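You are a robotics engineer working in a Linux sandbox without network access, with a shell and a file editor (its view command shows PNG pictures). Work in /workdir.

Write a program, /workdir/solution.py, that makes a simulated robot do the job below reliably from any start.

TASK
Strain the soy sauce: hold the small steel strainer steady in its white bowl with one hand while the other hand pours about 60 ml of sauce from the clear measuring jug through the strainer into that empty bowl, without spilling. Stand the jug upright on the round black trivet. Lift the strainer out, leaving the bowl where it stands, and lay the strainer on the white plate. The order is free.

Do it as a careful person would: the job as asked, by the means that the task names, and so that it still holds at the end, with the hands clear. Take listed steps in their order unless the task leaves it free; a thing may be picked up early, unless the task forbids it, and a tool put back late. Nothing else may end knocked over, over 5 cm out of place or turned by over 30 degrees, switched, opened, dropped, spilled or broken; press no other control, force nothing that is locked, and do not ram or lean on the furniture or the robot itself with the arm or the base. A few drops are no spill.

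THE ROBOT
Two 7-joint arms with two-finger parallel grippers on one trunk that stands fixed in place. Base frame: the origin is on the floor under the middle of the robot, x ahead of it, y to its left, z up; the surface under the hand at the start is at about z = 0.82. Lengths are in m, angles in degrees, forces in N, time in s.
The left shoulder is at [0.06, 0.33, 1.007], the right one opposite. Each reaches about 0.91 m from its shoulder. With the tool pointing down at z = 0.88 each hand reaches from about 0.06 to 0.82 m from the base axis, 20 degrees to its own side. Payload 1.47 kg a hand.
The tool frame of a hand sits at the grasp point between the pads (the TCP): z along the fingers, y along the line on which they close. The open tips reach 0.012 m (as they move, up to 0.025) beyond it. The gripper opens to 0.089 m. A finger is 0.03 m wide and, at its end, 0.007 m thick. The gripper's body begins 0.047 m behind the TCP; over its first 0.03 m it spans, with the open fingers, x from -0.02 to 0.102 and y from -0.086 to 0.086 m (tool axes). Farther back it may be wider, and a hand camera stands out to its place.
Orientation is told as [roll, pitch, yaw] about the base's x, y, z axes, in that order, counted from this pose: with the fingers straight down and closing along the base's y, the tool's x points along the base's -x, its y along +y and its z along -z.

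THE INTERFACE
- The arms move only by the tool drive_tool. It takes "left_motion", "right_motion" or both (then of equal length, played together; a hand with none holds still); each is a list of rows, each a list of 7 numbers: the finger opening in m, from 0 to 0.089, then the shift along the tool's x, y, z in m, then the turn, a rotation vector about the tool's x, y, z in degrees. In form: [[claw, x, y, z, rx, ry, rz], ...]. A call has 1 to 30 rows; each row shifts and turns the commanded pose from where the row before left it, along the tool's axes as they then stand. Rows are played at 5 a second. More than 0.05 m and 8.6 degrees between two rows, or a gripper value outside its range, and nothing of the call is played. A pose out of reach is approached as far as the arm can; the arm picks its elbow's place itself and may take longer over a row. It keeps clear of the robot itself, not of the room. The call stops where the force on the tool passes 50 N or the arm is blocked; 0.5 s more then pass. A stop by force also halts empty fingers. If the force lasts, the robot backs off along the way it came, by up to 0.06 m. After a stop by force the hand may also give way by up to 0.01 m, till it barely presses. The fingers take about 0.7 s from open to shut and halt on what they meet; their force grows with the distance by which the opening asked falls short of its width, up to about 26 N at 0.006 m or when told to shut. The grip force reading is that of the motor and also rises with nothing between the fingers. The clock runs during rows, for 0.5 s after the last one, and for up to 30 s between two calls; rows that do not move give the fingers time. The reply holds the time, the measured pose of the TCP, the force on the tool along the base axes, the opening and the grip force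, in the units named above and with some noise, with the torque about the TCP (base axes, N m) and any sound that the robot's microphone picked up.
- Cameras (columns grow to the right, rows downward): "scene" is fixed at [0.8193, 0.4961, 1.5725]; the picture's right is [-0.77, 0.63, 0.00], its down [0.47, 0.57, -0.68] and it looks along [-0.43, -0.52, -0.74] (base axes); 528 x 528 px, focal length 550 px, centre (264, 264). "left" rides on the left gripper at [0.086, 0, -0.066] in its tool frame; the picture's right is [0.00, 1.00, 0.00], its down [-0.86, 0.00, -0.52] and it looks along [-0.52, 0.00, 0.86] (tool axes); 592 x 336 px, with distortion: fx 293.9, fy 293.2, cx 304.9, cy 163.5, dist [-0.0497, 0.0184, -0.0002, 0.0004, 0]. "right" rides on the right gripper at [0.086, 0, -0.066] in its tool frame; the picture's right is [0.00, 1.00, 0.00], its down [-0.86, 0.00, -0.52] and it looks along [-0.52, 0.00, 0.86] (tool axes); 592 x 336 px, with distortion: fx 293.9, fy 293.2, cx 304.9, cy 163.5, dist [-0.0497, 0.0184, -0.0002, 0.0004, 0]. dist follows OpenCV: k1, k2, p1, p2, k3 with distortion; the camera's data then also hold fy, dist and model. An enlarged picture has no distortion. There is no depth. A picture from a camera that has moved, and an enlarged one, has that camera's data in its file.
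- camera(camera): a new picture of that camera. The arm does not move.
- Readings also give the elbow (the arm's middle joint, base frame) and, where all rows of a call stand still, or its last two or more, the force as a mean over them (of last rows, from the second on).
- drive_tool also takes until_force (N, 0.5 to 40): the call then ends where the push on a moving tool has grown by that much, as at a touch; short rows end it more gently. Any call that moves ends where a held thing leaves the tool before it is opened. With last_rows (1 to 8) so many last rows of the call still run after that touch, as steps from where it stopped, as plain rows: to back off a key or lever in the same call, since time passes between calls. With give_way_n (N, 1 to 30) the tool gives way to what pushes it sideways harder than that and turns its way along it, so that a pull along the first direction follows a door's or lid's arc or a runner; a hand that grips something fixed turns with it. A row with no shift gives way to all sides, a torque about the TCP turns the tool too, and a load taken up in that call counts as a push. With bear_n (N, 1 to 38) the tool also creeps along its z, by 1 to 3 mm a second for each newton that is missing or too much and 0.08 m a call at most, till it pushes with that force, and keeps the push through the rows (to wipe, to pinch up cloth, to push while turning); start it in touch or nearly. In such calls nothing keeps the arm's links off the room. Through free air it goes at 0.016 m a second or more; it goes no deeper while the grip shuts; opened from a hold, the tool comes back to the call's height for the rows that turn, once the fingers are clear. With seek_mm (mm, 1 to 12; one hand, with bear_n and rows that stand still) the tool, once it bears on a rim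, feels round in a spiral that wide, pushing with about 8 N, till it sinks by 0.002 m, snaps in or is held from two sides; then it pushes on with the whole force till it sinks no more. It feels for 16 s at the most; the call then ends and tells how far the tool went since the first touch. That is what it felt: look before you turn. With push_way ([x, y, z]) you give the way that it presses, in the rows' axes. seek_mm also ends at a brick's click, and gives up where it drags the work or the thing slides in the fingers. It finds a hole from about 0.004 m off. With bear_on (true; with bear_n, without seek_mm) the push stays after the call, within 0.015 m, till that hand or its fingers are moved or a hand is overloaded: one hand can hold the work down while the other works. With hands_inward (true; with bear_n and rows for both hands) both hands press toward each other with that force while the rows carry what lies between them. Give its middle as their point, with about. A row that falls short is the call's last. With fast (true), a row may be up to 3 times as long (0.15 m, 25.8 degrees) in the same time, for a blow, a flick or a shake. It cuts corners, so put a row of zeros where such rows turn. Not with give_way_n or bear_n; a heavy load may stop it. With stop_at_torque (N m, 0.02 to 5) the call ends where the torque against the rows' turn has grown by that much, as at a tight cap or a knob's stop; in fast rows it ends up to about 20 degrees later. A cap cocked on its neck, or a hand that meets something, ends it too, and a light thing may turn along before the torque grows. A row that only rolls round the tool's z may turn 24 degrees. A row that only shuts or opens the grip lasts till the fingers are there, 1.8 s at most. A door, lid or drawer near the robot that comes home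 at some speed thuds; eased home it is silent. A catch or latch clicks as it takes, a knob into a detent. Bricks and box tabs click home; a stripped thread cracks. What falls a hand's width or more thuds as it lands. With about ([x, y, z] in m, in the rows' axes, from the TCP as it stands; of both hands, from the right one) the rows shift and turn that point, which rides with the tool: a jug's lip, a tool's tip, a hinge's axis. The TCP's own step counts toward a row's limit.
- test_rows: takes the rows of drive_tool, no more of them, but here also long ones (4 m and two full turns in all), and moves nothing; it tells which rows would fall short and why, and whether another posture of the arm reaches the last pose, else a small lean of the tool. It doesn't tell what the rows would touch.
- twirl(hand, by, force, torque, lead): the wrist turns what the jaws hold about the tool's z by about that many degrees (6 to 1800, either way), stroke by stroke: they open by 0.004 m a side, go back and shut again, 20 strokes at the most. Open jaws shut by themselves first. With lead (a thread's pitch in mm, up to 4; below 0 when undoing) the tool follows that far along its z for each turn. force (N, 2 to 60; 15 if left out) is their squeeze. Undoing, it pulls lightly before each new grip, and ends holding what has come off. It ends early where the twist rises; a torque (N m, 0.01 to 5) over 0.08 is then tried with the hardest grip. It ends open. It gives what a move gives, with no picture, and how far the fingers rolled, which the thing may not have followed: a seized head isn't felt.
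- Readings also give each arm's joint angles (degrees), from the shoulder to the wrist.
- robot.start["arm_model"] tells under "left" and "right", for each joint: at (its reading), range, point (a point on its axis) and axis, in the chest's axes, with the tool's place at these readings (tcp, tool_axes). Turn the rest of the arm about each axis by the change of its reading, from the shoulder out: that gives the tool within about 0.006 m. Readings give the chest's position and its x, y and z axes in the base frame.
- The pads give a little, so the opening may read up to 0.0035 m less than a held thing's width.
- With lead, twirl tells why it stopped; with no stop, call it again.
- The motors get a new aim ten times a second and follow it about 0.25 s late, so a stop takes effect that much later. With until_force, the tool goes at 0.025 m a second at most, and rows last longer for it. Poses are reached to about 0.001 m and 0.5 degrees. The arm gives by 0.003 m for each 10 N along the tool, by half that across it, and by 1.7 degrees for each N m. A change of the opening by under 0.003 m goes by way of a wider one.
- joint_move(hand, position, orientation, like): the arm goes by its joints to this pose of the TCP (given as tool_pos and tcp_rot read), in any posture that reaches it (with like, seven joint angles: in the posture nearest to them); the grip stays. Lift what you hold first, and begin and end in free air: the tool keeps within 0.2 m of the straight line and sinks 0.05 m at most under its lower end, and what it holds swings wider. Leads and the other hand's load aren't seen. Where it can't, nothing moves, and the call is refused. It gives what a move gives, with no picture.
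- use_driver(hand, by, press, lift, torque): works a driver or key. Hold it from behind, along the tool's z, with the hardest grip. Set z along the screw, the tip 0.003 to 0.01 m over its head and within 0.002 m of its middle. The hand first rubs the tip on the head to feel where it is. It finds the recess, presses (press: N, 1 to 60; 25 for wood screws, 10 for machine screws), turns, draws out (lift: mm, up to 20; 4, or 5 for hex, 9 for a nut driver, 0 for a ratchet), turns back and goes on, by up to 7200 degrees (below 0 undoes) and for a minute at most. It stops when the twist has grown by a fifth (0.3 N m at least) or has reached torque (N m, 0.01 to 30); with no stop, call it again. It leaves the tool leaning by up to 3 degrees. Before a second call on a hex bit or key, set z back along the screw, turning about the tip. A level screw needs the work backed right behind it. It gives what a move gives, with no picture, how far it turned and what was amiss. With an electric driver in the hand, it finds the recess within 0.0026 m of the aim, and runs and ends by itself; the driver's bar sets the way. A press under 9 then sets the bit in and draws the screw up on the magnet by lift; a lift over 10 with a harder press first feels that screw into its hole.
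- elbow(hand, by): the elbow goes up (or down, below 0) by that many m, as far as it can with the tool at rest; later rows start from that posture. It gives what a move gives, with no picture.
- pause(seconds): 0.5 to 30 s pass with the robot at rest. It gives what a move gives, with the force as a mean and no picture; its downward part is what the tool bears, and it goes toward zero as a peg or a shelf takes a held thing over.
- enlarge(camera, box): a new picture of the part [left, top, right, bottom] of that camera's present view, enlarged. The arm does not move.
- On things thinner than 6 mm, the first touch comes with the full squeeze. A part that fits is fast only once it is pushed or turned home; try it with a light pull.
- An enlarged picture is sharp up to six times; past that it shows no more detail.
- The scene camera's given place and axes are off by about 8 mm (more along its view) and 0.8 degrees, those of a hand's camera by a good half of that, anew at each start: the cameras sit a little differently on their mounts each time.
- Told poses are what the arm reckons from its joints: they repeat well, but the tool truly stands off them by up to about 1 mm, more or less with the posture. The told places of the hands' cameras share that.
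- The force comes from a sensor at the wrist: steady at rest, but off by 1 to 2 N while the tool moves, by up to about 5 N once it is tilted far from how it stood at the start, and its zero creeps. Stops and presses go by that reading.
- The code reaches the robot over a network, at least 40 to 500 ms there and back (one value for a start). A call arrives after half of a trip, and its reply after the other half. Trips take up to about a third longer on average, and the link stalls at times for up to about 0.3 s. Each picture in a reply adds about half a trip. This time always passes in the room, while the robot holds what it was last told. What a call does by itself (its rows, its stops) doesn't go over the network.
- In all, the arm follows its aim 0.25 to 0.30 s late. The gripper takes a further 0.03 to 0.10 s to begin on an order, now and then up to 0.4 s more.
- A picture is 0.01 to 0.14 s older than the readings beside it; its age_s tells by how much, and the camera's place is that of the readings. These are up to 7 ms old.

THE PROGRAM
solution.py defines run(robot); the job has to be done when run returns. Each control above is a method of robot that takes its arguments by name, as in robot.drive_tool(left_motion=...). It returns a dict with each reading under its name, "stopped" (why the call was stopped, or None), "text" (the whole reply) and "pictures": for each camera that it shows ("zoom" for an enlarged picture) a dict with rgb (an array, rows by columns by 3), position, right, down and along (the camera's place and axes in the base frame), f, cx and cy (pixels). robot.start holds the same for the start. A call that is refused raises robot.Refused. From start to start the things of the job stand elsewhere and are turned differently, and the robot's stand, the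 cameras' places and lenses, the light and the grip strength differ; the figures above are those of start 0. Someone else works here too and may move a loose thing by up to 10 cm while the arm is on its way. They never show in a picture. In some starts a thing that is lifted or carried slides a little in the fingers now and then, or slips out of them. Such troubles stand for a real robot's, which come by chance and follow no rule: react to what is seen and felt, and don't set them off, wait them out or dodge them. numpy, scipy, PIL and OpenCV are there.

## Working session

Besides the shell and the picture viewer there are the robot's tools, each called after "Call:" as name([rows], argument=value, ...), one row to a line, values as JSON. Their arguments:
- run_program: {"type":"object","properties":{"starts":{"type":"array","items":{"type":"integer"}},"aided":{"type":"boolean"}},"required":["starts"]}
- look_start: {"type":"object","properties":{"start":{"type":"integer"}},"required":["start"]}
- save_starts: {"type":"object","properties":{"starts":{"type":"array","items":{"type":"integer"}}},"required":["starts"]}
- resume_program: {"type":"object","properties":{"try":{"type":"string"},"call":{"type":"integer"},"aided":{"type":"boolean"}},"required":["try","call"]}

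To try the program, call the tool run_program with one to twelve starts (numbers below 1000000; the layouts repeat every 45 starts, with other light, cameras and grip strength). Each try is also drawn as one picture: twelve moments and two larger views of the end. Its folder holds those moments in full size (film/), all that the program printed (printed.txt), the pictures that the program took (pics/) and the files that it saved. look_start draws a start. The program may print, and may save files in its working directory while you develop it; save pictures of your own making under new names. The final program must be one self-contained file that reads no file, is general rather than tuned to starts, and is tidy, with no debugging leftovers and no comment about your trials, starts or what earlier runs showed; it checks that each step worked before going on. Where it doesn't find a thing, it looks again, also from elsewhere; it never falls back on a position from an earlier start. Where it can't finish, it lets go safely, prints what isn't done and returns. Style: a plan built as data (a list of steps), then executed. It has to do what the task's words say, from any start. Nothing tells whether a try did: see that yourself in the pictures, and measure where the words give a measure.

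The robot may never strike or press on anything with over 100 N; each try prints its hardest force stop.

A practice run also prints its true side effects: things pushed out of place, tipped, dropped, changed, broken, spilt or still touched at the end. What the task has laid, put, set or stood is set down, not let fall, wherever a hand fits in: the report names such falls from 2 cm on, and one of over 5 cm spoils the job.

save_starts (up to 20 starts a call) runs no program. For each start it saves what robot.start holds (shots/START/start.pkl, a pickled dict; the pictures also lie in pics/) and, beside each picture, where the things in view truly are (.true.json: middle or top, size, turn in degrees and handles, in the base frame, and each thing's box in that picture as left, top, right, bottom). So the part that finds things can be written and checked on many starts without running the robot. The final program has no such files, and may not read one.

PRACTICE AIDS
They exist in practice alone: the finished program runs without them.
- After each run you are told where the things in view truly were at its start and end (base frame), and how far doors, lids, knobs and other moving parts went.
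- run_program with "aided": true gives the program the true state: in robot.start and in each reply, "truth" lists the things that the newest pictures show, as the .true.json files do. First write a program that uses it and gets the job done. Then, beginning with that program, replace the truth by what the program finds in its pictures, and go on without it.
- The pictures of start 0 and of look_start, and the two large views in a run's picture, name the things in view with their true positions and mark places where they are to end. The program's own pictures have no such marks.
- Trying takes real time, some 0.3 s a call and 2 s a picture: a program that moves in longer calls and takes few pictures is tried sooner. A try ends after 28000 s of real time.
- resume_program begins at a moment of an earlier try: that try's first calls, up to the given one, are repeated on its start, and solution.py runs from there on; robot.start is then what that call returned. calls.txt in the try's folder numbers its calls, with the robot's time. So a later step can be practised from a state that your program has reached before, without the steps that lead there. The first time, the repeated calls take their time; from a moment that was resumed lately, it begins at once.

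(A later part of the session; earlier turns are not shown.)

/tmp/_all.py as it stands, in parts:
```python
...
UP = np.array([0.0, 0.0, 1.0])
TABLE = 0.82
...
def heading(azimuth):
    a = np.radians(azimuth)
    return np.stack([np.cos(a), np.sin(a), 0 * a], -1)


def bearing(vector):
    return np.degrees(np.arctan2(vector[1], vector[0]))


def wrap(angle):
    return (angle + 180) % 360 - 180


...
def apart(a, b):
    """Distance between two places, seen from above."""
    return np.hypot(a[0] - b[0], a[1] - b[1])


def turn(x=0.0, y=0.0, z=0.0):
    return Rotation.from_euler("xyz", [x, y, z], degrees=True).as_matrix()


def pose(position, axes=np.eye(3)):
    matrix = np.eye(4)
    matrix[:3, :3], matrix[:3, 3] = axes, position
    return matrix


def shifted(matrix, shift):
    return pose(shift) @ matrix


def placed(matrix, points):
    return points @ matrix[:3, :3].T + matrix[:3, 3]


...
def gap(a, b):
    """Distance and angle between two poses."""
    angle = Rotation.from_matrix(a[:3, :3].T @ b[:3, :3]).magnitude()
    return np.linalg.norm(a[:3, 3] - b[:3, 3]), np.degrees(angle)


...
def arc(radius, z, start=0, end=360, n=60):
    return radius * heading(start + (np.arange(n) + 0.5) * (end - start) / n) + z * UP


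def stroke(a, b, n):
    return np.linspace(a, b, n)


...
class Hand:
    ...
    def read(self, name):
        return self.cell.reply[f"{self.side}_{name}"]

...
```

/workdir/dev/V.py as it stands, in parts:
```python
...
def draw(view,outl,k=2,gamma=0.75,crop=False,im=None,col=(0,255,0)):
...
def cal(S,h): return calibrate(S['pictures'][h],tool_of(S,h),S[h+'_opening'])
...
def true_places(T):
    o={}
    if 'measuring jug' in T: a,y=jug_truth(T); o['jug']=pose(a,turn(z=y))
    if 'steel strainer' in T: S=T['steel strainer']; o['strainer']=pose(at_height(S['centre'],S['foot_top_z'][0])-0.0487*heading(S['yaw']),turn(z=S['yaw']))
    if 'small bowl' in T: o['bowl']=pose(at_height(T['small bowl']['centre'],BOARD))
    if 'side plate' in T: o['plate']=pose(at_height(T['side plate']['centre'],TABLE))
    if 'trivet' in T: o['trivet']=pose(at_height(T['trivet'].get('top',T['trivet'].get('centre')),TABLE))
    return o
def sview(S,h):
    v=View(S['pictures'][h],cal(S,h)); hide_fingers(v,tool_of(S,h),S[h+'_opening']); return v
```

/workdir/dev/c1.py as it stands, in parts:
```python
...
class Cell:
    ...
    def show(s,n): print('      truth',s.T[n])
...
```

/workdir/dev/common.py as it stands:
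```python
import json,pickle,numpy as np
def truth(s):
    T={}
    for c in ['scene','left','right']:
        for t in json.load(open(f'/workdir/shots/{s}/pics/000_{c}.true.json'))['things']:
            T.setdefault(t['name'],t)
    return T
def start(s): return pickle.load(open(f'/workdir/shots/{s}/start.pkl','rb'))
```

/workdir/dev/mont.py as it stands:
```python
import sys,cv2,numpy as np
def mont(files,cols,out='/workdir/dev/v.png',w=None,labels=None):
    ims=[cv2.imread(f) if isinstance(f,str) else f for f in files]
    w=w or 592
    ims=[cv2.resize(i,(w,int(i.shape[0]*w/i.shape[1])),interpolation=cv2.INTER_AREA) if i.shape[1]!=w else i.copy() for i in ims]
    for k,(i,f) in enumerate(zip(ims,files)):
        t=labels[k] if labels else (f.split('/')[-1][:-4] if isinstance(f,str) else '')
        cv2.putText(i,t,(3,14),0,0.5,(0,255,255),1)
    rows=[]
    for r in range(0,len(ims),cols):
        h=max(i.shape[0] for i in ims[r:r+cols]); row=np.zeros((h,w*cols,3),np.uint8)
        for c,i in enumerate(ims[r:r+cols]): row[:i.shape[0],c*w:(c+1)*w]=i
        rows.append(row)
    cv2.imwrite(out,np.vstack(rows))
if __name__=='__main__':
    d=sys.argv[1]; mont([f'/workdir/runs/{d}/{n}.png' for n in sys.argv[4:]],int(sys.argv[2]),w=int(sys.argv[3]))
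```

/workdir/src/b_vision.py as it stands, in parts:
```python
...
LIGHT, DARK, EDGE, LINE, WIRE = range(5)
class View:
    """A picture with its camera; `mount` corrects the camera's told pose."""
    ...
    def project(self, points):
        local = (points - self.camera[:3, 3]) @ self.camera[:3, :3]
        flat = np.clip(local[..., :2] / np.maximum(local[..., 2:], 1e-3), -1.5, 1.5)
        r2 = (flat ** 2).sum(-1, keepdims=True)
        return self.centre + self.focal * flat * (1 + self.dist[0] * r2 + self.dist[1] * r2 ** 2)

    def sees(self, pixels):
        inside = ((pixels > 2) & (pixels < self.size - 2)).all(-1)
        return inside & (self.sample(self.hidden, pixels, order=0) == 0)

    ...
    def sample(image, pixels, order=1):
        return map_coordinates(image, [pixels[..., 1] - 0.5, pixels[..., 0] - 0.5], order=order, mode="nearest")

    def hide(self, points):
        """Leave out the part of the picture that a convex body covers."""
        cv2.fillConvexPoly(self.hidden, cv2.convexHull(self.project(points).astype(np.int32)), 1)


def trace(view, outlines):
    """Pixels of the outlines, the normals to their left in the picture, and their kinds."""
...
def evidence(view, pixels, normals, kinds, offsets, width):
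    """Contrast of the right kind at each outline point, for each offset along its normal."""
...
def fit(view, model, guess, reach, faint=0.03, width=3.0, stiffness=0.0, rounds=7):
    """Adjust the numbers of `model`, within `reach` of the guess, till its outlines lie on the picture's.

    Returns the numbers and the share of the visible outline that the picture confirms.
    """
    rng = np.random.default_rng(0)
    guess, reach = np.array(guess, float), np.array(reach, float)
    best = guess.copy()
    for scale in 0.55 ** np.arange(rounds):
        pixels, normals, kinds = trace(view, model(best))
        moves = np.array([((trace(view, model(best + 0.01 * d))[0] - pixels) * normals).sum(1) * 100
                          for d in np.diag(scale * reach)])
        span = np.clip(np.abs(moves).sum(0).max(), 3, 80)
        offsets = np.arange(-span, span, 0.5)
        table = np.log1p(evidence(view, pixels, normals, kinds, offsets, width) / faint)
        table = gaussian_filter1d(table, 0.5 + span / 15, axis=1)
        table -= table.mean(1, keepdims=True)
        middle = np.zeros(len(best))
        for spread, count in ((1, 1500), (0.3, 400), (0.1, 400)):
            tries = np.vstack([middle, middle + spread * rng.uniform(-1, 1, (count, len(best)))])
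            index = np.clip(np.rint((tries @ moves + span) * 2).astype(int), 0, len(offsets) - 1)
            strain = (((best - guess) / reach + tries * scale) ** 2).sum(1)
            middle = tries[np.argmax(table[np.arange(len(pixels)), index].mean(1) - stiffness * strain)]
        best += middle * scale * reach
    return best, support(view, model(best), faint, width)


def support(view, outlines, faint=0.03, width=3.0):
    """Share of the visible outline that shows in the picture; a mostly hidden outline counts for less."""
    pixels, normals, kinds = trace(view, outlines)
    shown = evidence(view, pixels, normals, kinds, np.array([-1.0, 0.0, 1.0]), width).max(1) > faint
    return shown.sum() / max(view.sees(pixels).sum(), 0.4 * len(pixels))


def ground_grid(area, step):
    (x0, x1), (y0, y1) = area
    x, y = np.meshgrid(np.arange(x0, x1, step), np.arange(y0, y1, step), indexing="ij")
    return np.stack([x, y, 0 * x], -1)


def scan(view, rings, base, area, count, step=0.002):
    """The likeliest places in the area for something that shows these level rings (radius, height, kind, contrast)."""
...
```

View /workdir/dev/v.png

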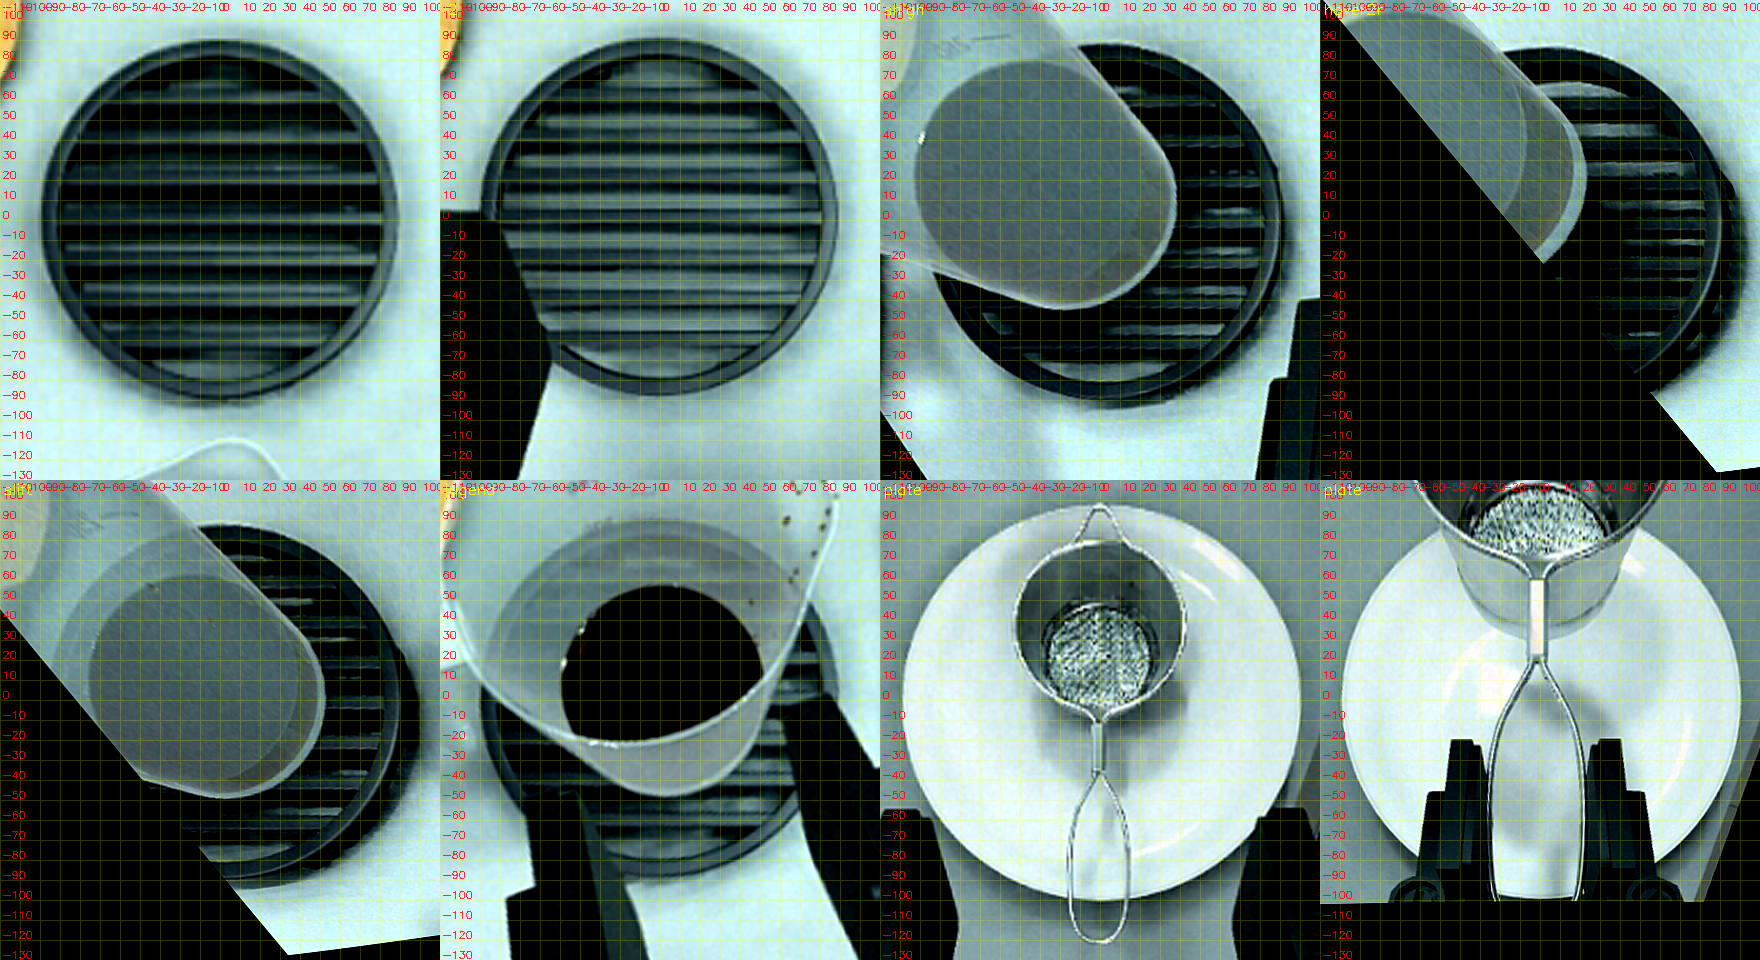

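```bash
cd /workdir/src; python - <<'EOF'
import re
b=open('b_vision.py').read()
old=b[b.index('def support('):b.index('def ground_grid')]
new='''def support(view, outlines, faint, width):
    """Share of each outline that stands out in the picture, for the one that shows worst; hidden parts count half."""
    pixels, normals, kinds = trace(view, outlines)
    offsets = np.arange(-6, 7) * max(1.0, width / 4)
    contrast = evidence(view, pixels, normals, kinds, offsets, width)
    shown = contrast[:, 5:8].max(1) > np.maximum(faint, 0.8 * contrast.max(1))
    parts = np.split(np.column_stack([shown, view.sees(pixels)]), np.cumsum([len(p) for p, _ in outlines])[:-1])
    return [part[:, 0].sum() / max(part[:, 1].sum(), 0.3 * len(part)) for part in parts]


'''
b=b.replace(old,new)
b=b.replace('''    """Adjust the numbers of `model`, within `reach` of the guess, till its outlines lie on the picture's.

    Returns the numbers and the share of the visible outline that the picture confirms.
    """''','''    """Adjust the numbers of `model`, within `reach` of the guess, till its outlines lie on the picture's."""''')
b=b.replace("    return best, support(view, model(best), faint, width)\n","    return best\n")
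open('b_vision.py','w').write(b)
EOF
cat > c_models.py <<'EOF'


def finger_outlines(opening):
    """Silhouette of the two fingers in the tool frame, the gripper being wide open."""
    edges = [((0.0153, 0.0076, -0.002), (0.0153, 0.0076, 0.010)), ((0.0153, 0.0066, 0.012), (0.0153, 0.003, 0.012)),
             ((0.011, 0, 0.0118), (-0.011, 0, 0.0118)), ((-0.0137, 0, 0.008), (-0.0137, 0, -0.008))]
    return [(((stroke(a, b, 10) + [0, opening / 2, 0]) * [1, side, 1])[::side], DARK)
            for a, b in edges for side in (1, -1)]


def calibrate(picture, tool, opening):
    """How a hand's camera truly sits on its mount, from where it shows the fingers; None if they don't show."""
    view = View(picture)

    def fingers(shift):
        return [(placed(tool, points) - view.told[:3, :3] @ shift, kind) for points, kind in finger_outlines(opening)]

    shift = fit(view, fingers, [0, 0, 0], [0.01, 0.01, 0.015], faint=0.15)
    return pose(shift) if np.mean(support(view, fingers(shift), 0.15, 3.0)) > 0.6 else None


def hide_fingers(view, tool, opening):
    for side in (1, -1):
        for thickness, tip in ((0.010, 0.027 - 0.15 * opening), (0.018, 0.019 - 0.15 * opening), (0.034, -0.016)):
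            view.hide(placed(tool, np.array([[x, side * (opening / 2 + y), z] for x in (-0.016, 0.017)
                                             for y in (-0.001, thickness) for z in (-0.05, tip)])))


# ------------------------------------------------------------------ things

# Each thing is described in its own frame: origin under the middle of its round part, x toward its handle.
JUG_HEIGHT, JUG_RIM, JUG_FOOT, JUG_BAR = 0.145, 0.060, 0.051, 0.0935
JUG_LIP = np.array([-0.073, 0, JUG_HEIGHT])
BASKET_HEIGHT, BASKET_RIM = 0.042, 0.0385
BOARD_TOP, TRIVET_TOP, PLATE_FLOOR, BOWL_FLOOR = TABLE + 0.004, TABLE + 0.018, TABLE + 0.006, TABLE + 0.008


def jug_body():
    return np.vstack([arc(JUG_RIM + 0.004, JUG_HEIGHT), arc(JUG_FOOT + 0.004, 0), JUG_LIP * 1.05]
                     + [[0.103, y, z] for y in (-0.015, 0.015) for z in (0.02, 0.142)])


def jug_outlines(eye):
    """Rim with its spout, and both edges of the handle as they show from `eye`."""
    angles = np.arange(2.5, 360, 5)
    rim = (0.0585 + 0.0125 * np.exp(-((angles - 180) / 16) ** 2))[:, None] * heading(angles) + 0.144 * UP
    bend = np.array([0.074, 0, 0.113]) + 0.0198 * heading(np.linspace(80, 10, 8))[:, [0, 2, 1]]
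    spine = np.vstack([stroke([0.062, 0, 0.133], [0.074, 0, 0.133], 6), bend,
                       stroke([0.094, 0, 0.11], [0.092, 0, 0.04], 12)])
    along = np.gradient(spine, axis=0)
    thin = np.cross(along / np.linalg.norm(along, axis=1, keepdims=True), [0, 1, 0])
    normal = np.cross(along, eye - spine)
    wide, deep = 0.011 * normal[:, 1:2], 0.0052 * (normal * thin).sum(1, keepdims=True)
    bulge = (0.011 * wide * [0, 1, 0] + 0.0052 * deep * thin) / np.hypot(wide, deep)
    return [(rim, LINE), (spine + bulge, EDGE), (spine - bulge, EDGE)]


def standing_jug_outlines(eye):
    """The jug's outlines and the far shore of the sauce."""
    far = bearing(eye) + 180
    spread = 180 if np.hypot(eye[0], eye[1]) < 0.06 else 90
    return jug_outlines(eye) + [(arc(0.048, 0.022, far - spread, far + spread, 30), DARK)]


def strainer_outlines(eye):
    """Ring of the basket with its hook, and wire loop of the handle."""
    hook = [stroke([-0.040, y, BASKET_HEIGHT], [-0.052, y / 4, BASKET_HEIGHT], 5) for y in (0.0095, -0.0095)]
    ring = np.vstack([arc(BASKET_RIM, BASKET_HEIGHT, 18, 160, 20), hook[0], hook[1][::-1],
                      arc(BASKET_RIM, BASKET_HEIGHT, 200, 342, 20)])
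    reach = np.array([695, 745, 805, 865, 925, 985, 1045, 1105, 1165, 1225, 1285, 1345, 1395, 1435]) * 1e-4
    half = np.array([15, 45, 76, 100, 117, 128, 134, 136, 135, 131, 124, 111, 90, 55]) * 1e-4
    side = np.column_stack([reach, half, np.full(len(reach), BASKET_HEIGHT + 0.001)])
    loop = np.vstack([side, [0.1455, 0, BASKET_HEIGHT + 0.001], side[::-1] * [1, -1, 1]])
    return [(ring, WIRE), (np.insert(loop, np.arange(1, len(loop)), (loop[1:] + loop[:-1]) / 2, axis=0), WIRE)]


def trivet_outlines(eye):
    """Its top edge on the far side, its lower edge on the near side."""
    ring = arc(0.0895, 0.0175)
    return [(ring - 0.009 * UP * (ring[:, :2] @ eye[:2] > 0.0895 ** 2)[:, None], DARK)]


class Shape:
    """How a thing looks: rings to find it by, outlines to place it by, and a test of its tone."""

    def __init__(self, base, rings, outlines=None, turns=False, faint=0.03, line=0.003, tone=None):
        self.base, self.rings, self.turns, self.faint, self.line, self.tone = base, rings, turns, faint, line, tone
        self.outlines = outlines or (lambda eye: [(arc(radius, z), kind) for radius, z, kind, _ in rings])

    def seen_from(self, view, place):
        eye = placed(np.linalg.inv(place), view.camera[:3, 3])
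        return [(placed(place, points), kind) for points, kind in self.outlines(eye)]

    def width(self, view, place):
        return np.clip(self.line * view.focal[0] / np.linalg.norm(place[:3, 3] - view.camera[:3, 3]), 2.5, 12)

    def match(self, view, place):
        """How well the picture bears out the thing at this place, from 0 to 1."""
        return support(view, self.seen_from(view, place), self.faint, self.width(view, place))

    def refine(self, view, place, shift=0.008, twist=8.0):
        """Best place near a given one for the thing standing upright."""
        def moved(x):
            return shifted(place, [x[0], x[1], 0]) @ pose([0, 0, 0], turn(z=x[2] * self.turns))

        return moved(fit(view, lambda x: self.seen_from(view, moved(x)), [0, 0, 0], [shift, shift, twist], self.faint,
                         self.width(view, place)))

    def facing(self, view, spot):
        """The thing at this spot, turned the way that suits the picture best."""
        def contrast(place):
            pixels, normals, kinds = trace(view, self.seen_from(view, place))
            found = evidence(view, pixels, normals, kinds, np.arange(-2.0, 3.0), self.width(view, place))
            return np.log1p(found.max(1) / self.faint).sum()

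        return max((pose(spot, turn(z=yaw)) for yaw in range(0, 360, 3 if self.turns else 360)), key=contrast)

    def candidates(self, view, area):
        return [self.refine(view, self.facing(view, spot)) for spot in scan(view, self.rings, self.base, area, 3)]


SHAPES = {
    "jug": Shape(TABLE, [(0.048, 0.022, DARK, 0.3), (0.0585, 0.144, LINE, 0.04)], standing_jug_outlines, True, 0.015),
    "strainer": Shape(BOWL_FLOOR, [(BASKET_RIM, BASKET_HEIGHT, LINE, 0.15)], strainer_outlines, True, 0.04, 0.002),
    "bowl": Shape(BOARD_TOP, [(0.0493, 0.041, LINE, 0.1)], line=0.005),
    "plate": Shape(TABLE, [(0.0992, 0.0195, LIGHT, 0.2)], faint=0.12),
    "trivet": Shape(TABLE, [(0.0895, 0.016, DARK, 0.3)], trivet_outlines, faint=0.12),
}
EOF
cd ../dev; sed -i 's/-0.0487\*heading/-0.0452*heading/' V.py
cat > t2.py <<'EOF'
from V import *
name=sys.argv[1]; sh=SHAPES[name]; R=[]; t=time.time()
def tones(v,P,name):
    r,z=dict(jug=(0.048,0.022),strainer=(0.038,0.042),bowl=(0.05,0.041),plate=(0.1,0.015),trivet=(0.09,0.018))[name]
    def s(rs):
        px=v.project(placed(P,np.vstack([arc(r*k,z) for k in rs]))); px=px[v.sees(px)]
        return np.stack([v.sample(v.rgb[...,c],px) for c in range(3)],1) if len(px)>5 else np.ones((5,3))
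    i,o=s(np.linspace(0.2,0.85,8)),s([1.15,1.25]); m=np.median(o.mean(1))+1
    return [*np.percentile(i.mean(1),[15,50,85])/m,np.median(np.ptp(i,axis=1)/(i.mean(1)+10))]
for s in range(int(sys.argv[2]),int(sys.argv[3])):
    S=start(s); P=true_places(truth(s))[name]
    for h in('left','right'):
        if cal(S,h) is None: print('nocal',s,h); continue
        v=sview(S,h); vis=v.sees(trace(v,sh.seen_from(v,P))[0]).mean(); got=False
        for p in sh.candidates(v,[(0.15,0.95),(-0.6,0.55)]):
            good=apart(p[:3,3],P[:3,3])<0.015 and (not sh.turns or gap(p,P)[1]<10); got|=good
            R.append(dict(s=s,h=h,good=good,vis=vis,pv=v.sees(trace(v,sh.seen_from(v,p))[0]).mean(),m=np.array(sh.match(v,p)),tone=np.array(tones(v,p,name)),p=p,err=np.array([*(1000*(p-P)[:2,3]),wrap(bearing(p[:,0])-bearing(P[:,0]))*sh.turns])))
        if not got and vis>0.6: print('missed',s,h,round(vis,2))
pickle.dump(R,open('r_%s.pkl'%name,'wb'))
G=[r for r in R if r['good'] and r['vis']>0.5]; B=[r for r in R if not r['good']]
E=np.array([r['err'] for r in G]); print(name,len(G),'err',E.mean(0),E.std(0),np.abs(E).max(0),time.time()-t)
key=lambda r:r['m'].mean()
for r in sorted(G,key=key)[:8]: print(' good',r['s'],r['h'],'%.2f'%r['vis'],r['m'].round(2),r['tone'].round(2),r['err'].round(1))
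print(' good m min/median',np.min([r['m'] for r in G],0),np.median([r['m'] for r in G],0),'tone',np.min([r['tone'] for r in G],0),np.max([r['tone'] for r in G],0))
for r in sorted(B,key=key)[::-1][:10]: print(' bad ',r['s'],r['h'],'%.2f'%r['pv'],r['m'].round(2),r['tone'].round(2),r['err'].round(1))
EOF
export OMP_NUM_THREADS=1; (for n in jug plate; do python t2.py $n 0 45; done > o1.txt 2>&1 &  for n in strainer trivet bowl; do python t2.py $n 0 45; done > o2.txt 2>&1; wait); cat o1.txt o2.txt
```

```text
Traceback (most recent call last):
  File "/workdir/dev/t2.py", line 11, in <module>
    S=start(s); P=true_places(truth(s))[name]
                  ~~~~~~~~~~~^^^^^^^^^^
  File "/workdir/dev/V.py", line 35, in true_places
    if 'small bowl' in T: o['bowl']=pose(at_height(T['small bowl']['centre'],BOARD))
                                                                             ^^^^^
NameError: name 'BOARD' is not defined
Traceback (most recent call last):
  File "/workdir/dev/t2.py", line 11, in <module>
    S=start(s); P=true_places(truth(s))[name]
                  ~~~~~~~~~~~^^^^^^^^^^
  File "/workdir/dev/V.py", line 35, in true_places
    if 'small bowl' in T: o['bowl']=pose(at_height(T['small bowl']['centre'],BOARD))
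                                                                             ^^^^^
NameError: name 'BOARD' is not defined
Traceback (most recent call last):
  File "/workdir/dev/t2.py", line 11, in <module>
    S=start(s); P=true_places(truth(s))[name]
                  ~~~~~~~~~~~^^^^^^^^^^
  File "/workdir/dev/V.py", line 35, in true_places
    if 'small bowl' in T: o['bowl']=pose(at_height(T['small bowl']['centre'],BOARD))
                                                                             ^^^^^
NameError: name 'BOARD' is not defined
Traceback (most recent call last):
  File "/workdir/dev/t2.py", line 11, in <module>
    S=start(s); P=true_places(truth(s))[name]
                  ~~~~~~~~~~~^^^^^^^^^^
  File "/workdir/dev/V.py", line 35, in true_places
    if 'small bowl' in T: o['bowl']=pose(at_height(T['small bowl']['centre'],BOARD))
                                                                             ^^^^^
NameError: name 'BOARD' is not defined
Traceback (most recent call last):
  File "/workdir/dev/t2.py", line 11, in <module>
    S=start(s); P=true_places(truth(s))[name]
                  ~~~~~~~~~~~^^^^^^^^^^
  File "/workdir/dev/V.py", line 35, in true_places
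    if 'small bowl' in T: o['bowl']=pose(at_height(T['small bowl']['centre'],BOARD))
                                                                             ^^^^^
NameError: name 'BOARD' is not defined
```

```bash
cd /workdir/dev; sed -i 's/,BOARD))/,BOARD_TOP))/' V.py; export OMP_NUM_THREADS=1; (for n in jug plate; do python t2.py $n 0 45; done > o1.txt 2>&1 &  for n in strainer trivet bowl; do python t2.py $n 0 45; done > o2.txt 2>&1; wait); cat o1.txt o2.txt
```

```text
missed 9 right 0.71
missed 28 left 0.69
missed 40 left 0.9
jug 65 err [-1.2437  0.1012 -0.0045] [1.6597 1.5773 1.2274] [5.6132 4.3678 3.2988] 79.50824666023254
 good 9 left 0.94 [0.05 0.5  0.69 0.97] [0.04 0.06 0.52 0.1 ] [ 1.3 -1.7 -1.6]
 good 22 right 0.79 [0.69 0.27 0.77 0.53] [0.62 0.67 0.72 0.09] [-4.6  0.8 -0.9]
 good 23 left 1.00 [0.32 0.69 0.54 0.9 ] [0.05 0.07 0.79 0.14] [-1.6  0.3  1.2]
 good 27 left 1.00 [0.31 0.19 0.96 1.  ] [0.05 0.07 0.97 0.08] [-0.4 -0.1 -0.6]
 good 23 right 1.00 [0.62 0.58 0.54 0.73] [0.6  0.63 0.69 0.15] [-1.8  0.4 -1.5]
 good 35 right 0.99 [0.42 0.46 0.8  0.8 ] [0.59 0.62 0.68 0.14] [-0.2  1.   0.4]
 good 13 left 0.82 [0.14 0.58 0.77 1.  ] [0.02 0.04 0.05 0.09] [1.5 0.9 0.3]
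 good 33 right 0.84 [0.79 0.5  0.85 0.47] [0.62 0.66 0.69 0.08] [ 0.   1.6 -1.1]
 good m min/median [0.0469 0.1923 0.2308 0.4667] [0.5122 0.7692 0.7692 1.    ] tone [0.0208 0.0352 0.0447 0.0337] [0.665  0.8026 1.6553 0.235 ]
 bad  31 right 0.79 [0.7  0.58 0.23 0.97] [0.63 0.65 0.7  0.14] [ -2.7   3.1 111.7]
 bad  11 left 0.78 [0.44 0.81 0.15 1.  ] [0.04 0.05 0.07 0.14] [  -0.4    2.6 -152.5]
 bad  34 right 0.71 [0.82 0.23 0.31 0.97] [0.64 0.69 0.73 0.08] [  -0.8   -2.3 -147.6]
 bad  4 right 0.27 [0.   0.67 0.64 1.  ] [0.58 0.64 0.77 0.14] [ 343.8 -277.5  121.4]
 bad  27 right 0.69 [0.23 0.65 0.62 0.7 ] [0.63 0.7  0.76 0.14] [ -0.    4.6 120. ]
 bad  40 left 1.00 [0.39 0.31 0.5  0.93] [0.06 0.07 0.91 0.08] [   0.7    0.  -130.2]
 bad  31 right 0.33 [0.   0.45 0.7  0.93] [0.46 0.54 0.63 0.17] [ 318.5  -78.4 -123.9]
 bad  29 right 0.95 [0.   0.65 0.5  0.9 ] [0.51 0.59 0.72 0.13] [ 264.4 -197.6   -7.8]
 bad  21 right 0.64 [0.12 0.46 0.46 1.  ] [0.49 0.6  0.83 0.12] [ 324.2 -150.4  -53.8]
 bad  15 left 0.72 [0.3  0.35 0.38 1.  ] [0.04 0.62 0.65 0.07] [  -0.3    2.4 -179.3]
plate 142 err [-0.7975  0.8424  0.    ] [1.8822 2.9522 0.    ] [5.1916 7.8071 0.    ] 25.293083906173706
 good 18 left 0.65 [0.65] [1.08 1.09 1.09 0.  ] [-3.9  5.6  0. ]
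 good 37 left 0.73 [0.95] [1.52 1.54 1.55 0.09] [ 0.3 -0.8  0. ]
 good 31 left 0.80 [0.98] [1.48 1.5  1.51 0.05] [-5.   3.5  0. ]
 good 31 left 0.80 [0.98] [1.47 1.49 1.5  0.05] [-5.2  3.8  0. ]
 good 31 left 0.80 [0.98] [1.47 1.49 1.5  0.05] [-5.   3.7  0. ]
 good 32 left 0.78 [0.98] [1.35 1.39 1.4  0.  ] [-1.1  4.4  0. ]
 good 1 left 0.58 [1.] [1.4  1.41 1.41 0.  ] [-1.8  1.8  0. ]
 good 1 right 1.00 [1.] [1.43 1.44 1.44 0.  ] [-1.6 -0.8  0. ]
 good m min/median [0.65] [1.] tone [1.0831 1.0885 1.0908 0.0003] [1.5595 1.5807 1.6245 0.1129]
 bad  28 left 0.32 [0.84] [1.14 1.16 1.2  0.12] [ 25.  905.7   0. ]
 bad  26 right 0.68 [0.51] [1.1  1.14 1.17 0.17] [142.3 565.3   0. ]
 bad  10 left 1.00 [0.42] [0.53 1.43 1.66 0.14] [469.2 331.2   0. ]
 bad  29 left 0.73 [0.41] [0.57 0.86 1.14 0.08] [291.1 275.3   0. ]
 bad  21 left 1.00 [0.37] [1.2  1.24 1.27 0.08] [446.1 546.5   0. ]
 bad  15 left 1.00 [0.37] [1.15 1.18 1.2  0.06] [520.7 565.5   0. ]
 bad  11 left 1.00 [0.37] [1.11 1.18 1.21 0.09] [485.9 558.    0. ]
 bad  6 right 0.73 [0.36] [0.53 0.68 1.65 0.08] [239.7 468.9   0. ]
 bad  10 left 1.00 [0.35] [0.46 0.94 1.51 0.15] [427.3 223.7   0. ]
 bad  0 left 1.00 [0.35] [1.19 1.23 1.25 0.1 ] [518.1 437.9   0. ]
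missed 1 left 0.69
missed 13 right 0.65
missed 15 right 0.69
missed 17 left 1.0
missed 18 left 1.0
missed 19 left 1.0
missed 24 left 1.0
missed 26 left 0.81
missed 27 left 0.74
missed 31 left 0.69
missed 32 left 0.83
missed 36 right 1.0
missed 38 left 1.0
missed 42 right 0.66
missed 44 left 0.64
strainer 59 err [-3.284   1.634   0.9514] [3.6935 5.4819 2.1595] [13.3955 13.2941  4.5511] 55.634201765060425
 good 23 left 1.00 [0.24 0.44] [0.56 0.65 0.72 0.2 ] [-3.6 -0.8  0.3]
 good 34 left 1.00 [0.24 0.44] [0.59 0.68 0.83 0.12] [0.8 9.6 3.1]
 good 6 right 0.84 [0.39 0.35] [0.84 0.92 1.07 0.09] [-2.8  3.8  0.1]
 good 43 right 0.98 [0.32 0.42] [0.62 0.7  0.83 0.1 ] [ 1.5 -2.2 -0.2]
 good 33 left 1.00 [0.38 0.39] [0.63 0.7  0.87 0.12] [-5.3  9.2  4.4]
 good 15 left 0.99 [0.36 0.42] [0.61 0.74 1.04 0.06] [-1.9 10.9  3.7]
 good 1 right 1.00 [0.38 0.42] [0.6  0.66 0.76 0.13] [-2.4 -2.  -0.1]
 good 16 left 1.00 [0.38 0.44] [0.61 0.69 0.87 0.1 ] [-2.2 -8.9 -3. ]
 good m min/median [0.24   0.3509] [0.46   0.5439] tone [0.5102 0.5934 0.6716 0.0331] [0.9731 1.1094 1.373  0.1983]
 bad  42 left 0.34 [1.   0.35] [0.97 1.1  1.3  0.21] [240.4 -55.3  74.7]
 bad  0 right 0.68 [1.   0.18] [0.96 1.24 1.5  0.24] [240.1 -67.3  60.8]
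 bad  10 left 0.77 [0.76 0.4 ] [0.52 0.62 0.73 0.15] [ -11.    16.3 -104.9]
 bad  19 left 0.68 [1.   0.16] [0.9  0.98 1.08 0.18] [230.7 -60.6 -70.5]
 bad  20 right 0.81 [0.4  0.67] [0.46 0.77 1.01 0.09] [-65.1  28.1 -69.5]
 bad  25 right 0.57 [0.87 0.2 ] [0.78 0.89 1.23 0.28] [251.6 -70.9  60.9]
 bad  18 right 0.68 [0.37 0.67] [0.59 0.88 1.15 0.07] [-69.   30.1 -52.3]
 bad  38 right 0.64 [0.73 0.28] [0.53 0.82 0.89 0.12] [-28.7 154.5 -71.8]
 bad  19 right 0.62 [0.52 0.49] [0.58 0.97 1.49 0.02] [-86.5 116.6  98.1]
 bad  33 right 0.78 [0.77 0.21] [0.92 1.08 1.25 0.22] [247.5 -68.7 -87.7]
missed 10 left 1.0
trivet 72 err [-4.3197 -1.399   0.    ] [3.8932 3.9347 0.    ] [13.1219 10.4389  0.    ] 23.842793464660645
 good 36 left 1.00 [0.73] [0.28 0.43 0.6  0.18] [1.4 1.3 0. ]
 good 19 right 0.58 [0.74] [0.21 0.35 0.51 0.03] [-2.4  2.8  0. ]
 good 29 left 1.00 [0.78] [0.38 0.45 0.55 0.14] [-7.9 -2.5  0. ]
 good 14 right 0.68 [0.81] [0.28 0.38 0.46 0.13] [-6.2 -5.3  0. ]
 good 27 left 1.00 [0.82] [0.24 0.43 0.61 0.14] [-13.1   2.5   0. ]
 good 40 left 1.00 [0.82] [0.28 0.44 0.57 0.16] [-0.9 -1.9  0. ]
 good 1 left 1.00 [0.83] [0.28 0.46 0.63 0.12] [-12.    1.4   0. ]
 good 14 right 0.68 [0.83] [0.28 0.38 0.46 0.13] [-6.2 -5.2  0. ]
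 good m min/median [0.7333] [0.9333] tone [0.1934 0.3508 0.4136 0.0255] [0.4066 0.4716 0.6714 0.3195]
 bad  22 right 0.32 [0.95] [0.28 0.37 0.51 0.12] [-14.4  -5.4   0. ]
 bad  32 right 0.33 [0.9] [0.31 0.4  0.51 0.13] [-11.3 -14.7   0. ]
 bad  10 left 1.00 [0.88] [0.3  0.43 0.55 0.18] [-14.3   5.7   0. ]
 bad  3 right 0.52 [0.81] [0.28 0.39 0.58 0.16] [-14.8 -12.1   0. ]
 bad  28 left 0.47 [0.71] [0.5  0.68 0.85 0.09] [  26.2 -248.2    0. ]
 bad  27 right 0.52 [0.71] [0.29 0.46 0.79 0.15] [28.5 33.8  0. ]
 bad  24 left 0.65 [0.69] [0.04 0.08 1.28 0.08] [-312.9  355.3    0. ]
 bad  37 left 0.42 [0.68] [0.52 0.69 0.86 0.14] [  26.  -249.1    0. ]
 bad  30 right 0.43 [0.65] [0.49 0.98 1.14 0.06] [ 46.3 279.7   0. ]
 bad  25 left 0.55 [0.64] [0.03 0.77 0.82 0.08] [-294.3 -112.7    0. ]
bowl 76 err [-4.1817 -0.4601  0.    ] [3.1863 3.0842 0.    ] [12.2601  8.7228  0.    ] 22.799153566360474
 good 17 left 1.00 [0.5] [0.52 0.63 0.78 0.1 ] [-9.3  1.3  0. ]
 good 27 left 0.77 [0.6] [0.52 0.62 0.77 0.11] [-7.6  3.9  0. ]
 good 18 left 1.00 [0.62] [0.52 0.63 0.8  0.14] [-2.7 -2.3  0. ]
 good 38 left 0.88 [0.67] [0.51 0.6  0.74 0.05] [-5.9  5.4  0. ]
 good 21 left 0.80 [0.7] [0.54 0.64 0.79 0.08] [-6.6  4.6  0. ]
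 good 33 left 0.93 [0.71] [0.54 0.62 0.78 0.12] [-0.1  2.   0. ]
 good 16 left 1.00 [0.72] [0.53 0.61 0.78 0.1 ] [-2.8 -3.9  0. ]
 good 23 left 1.00 [0.73] [0.52 0.63 0.78 0.2 ] [-4.4 -0.9  0. ]
 good m min/median [0.5] [0.8655] tone [0.4645 0.5579 0.6834 0.0325] [0.6147 0.6876 0.8601 0.2809]
 bad  13 left 0.75 [1.07] [0.93 1.05 1.21 0.23] [262.6 -56.2   0. ]
 bad  36 right 0.67 [1.02] [0.9  1.02 1.17 0.24] [260.5 -59.3   0. ]
 bad  42 right 0.57 [1.] [1.02 1.09 1.21 0.23] [262.7 -62.9   0. ]
 bad  42 left 0.37 [1.] [1.01 1.11 1.35 0.22] [259.  -51.8   0. ]
 bad  34 right 1.00 [1.] [0.79 0.92 1.08 0.21] [261.  -64.6   0. ]
 bad  34 left 0.73 [1.] [0.92 1.04 1.2  0.19] [259.3 -58.    0. ]
 bad  15 left 0.52 [1.] [0.88 1.01 1.16 0.23] [259.8 -57.3   0. ]
 bad  13 right 0.33 [1.] [0.87 1.17 1.28 0.2 ] [261.7 -63.4   0. ]
 bad  11 right 0.50 [1.] [0.99 1.13 1.28 0.23] [257.6 -56.6   0. ]
 bad  9 right 1.00 [1.] [0.74 0.87 1.03 0.21] [261.7 -64.5   0. ]
```

```bash
cd /workdir/dev; python - <<'EOF'
from V import *
ims=[];lab=[]
for name,L in (('jug',[(9,'left'),(13,'left'),(23,'left'),(27,'left'),(40,'left'),(11,'left')]),('strainer',[(23,'left'),(34,'left'),(17,'left'),(36,'right'),(43,'right'),(24,'left')])):
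    sh=SHAPES[name]
    for s,h in L:
        v=sview(start(s),h); P=true_places(truth(s))[name]; p=sh.refine(v,P,0.004,3); o=sh.seen_from(v,p)
        px=trace(v,o)[0]; c=(px.min(0)+px.max(0))/2*4; r=int((px.max(0)-px.min(0)).max()*4*0.6)
        a=draw(v,None,k=4); b=draw(v,o,k=4)
        for im in (a,b): ims.append(cv2.getRectSubPix(im,(2*r,2*r),(float(c[0]),float(c[1])))); lab.append('%d %s'%(s,np.round(sh.match(v,p),2)))
mont(ims,6,w=300,labels=lab)
EOF
```

```text
(no output)
```

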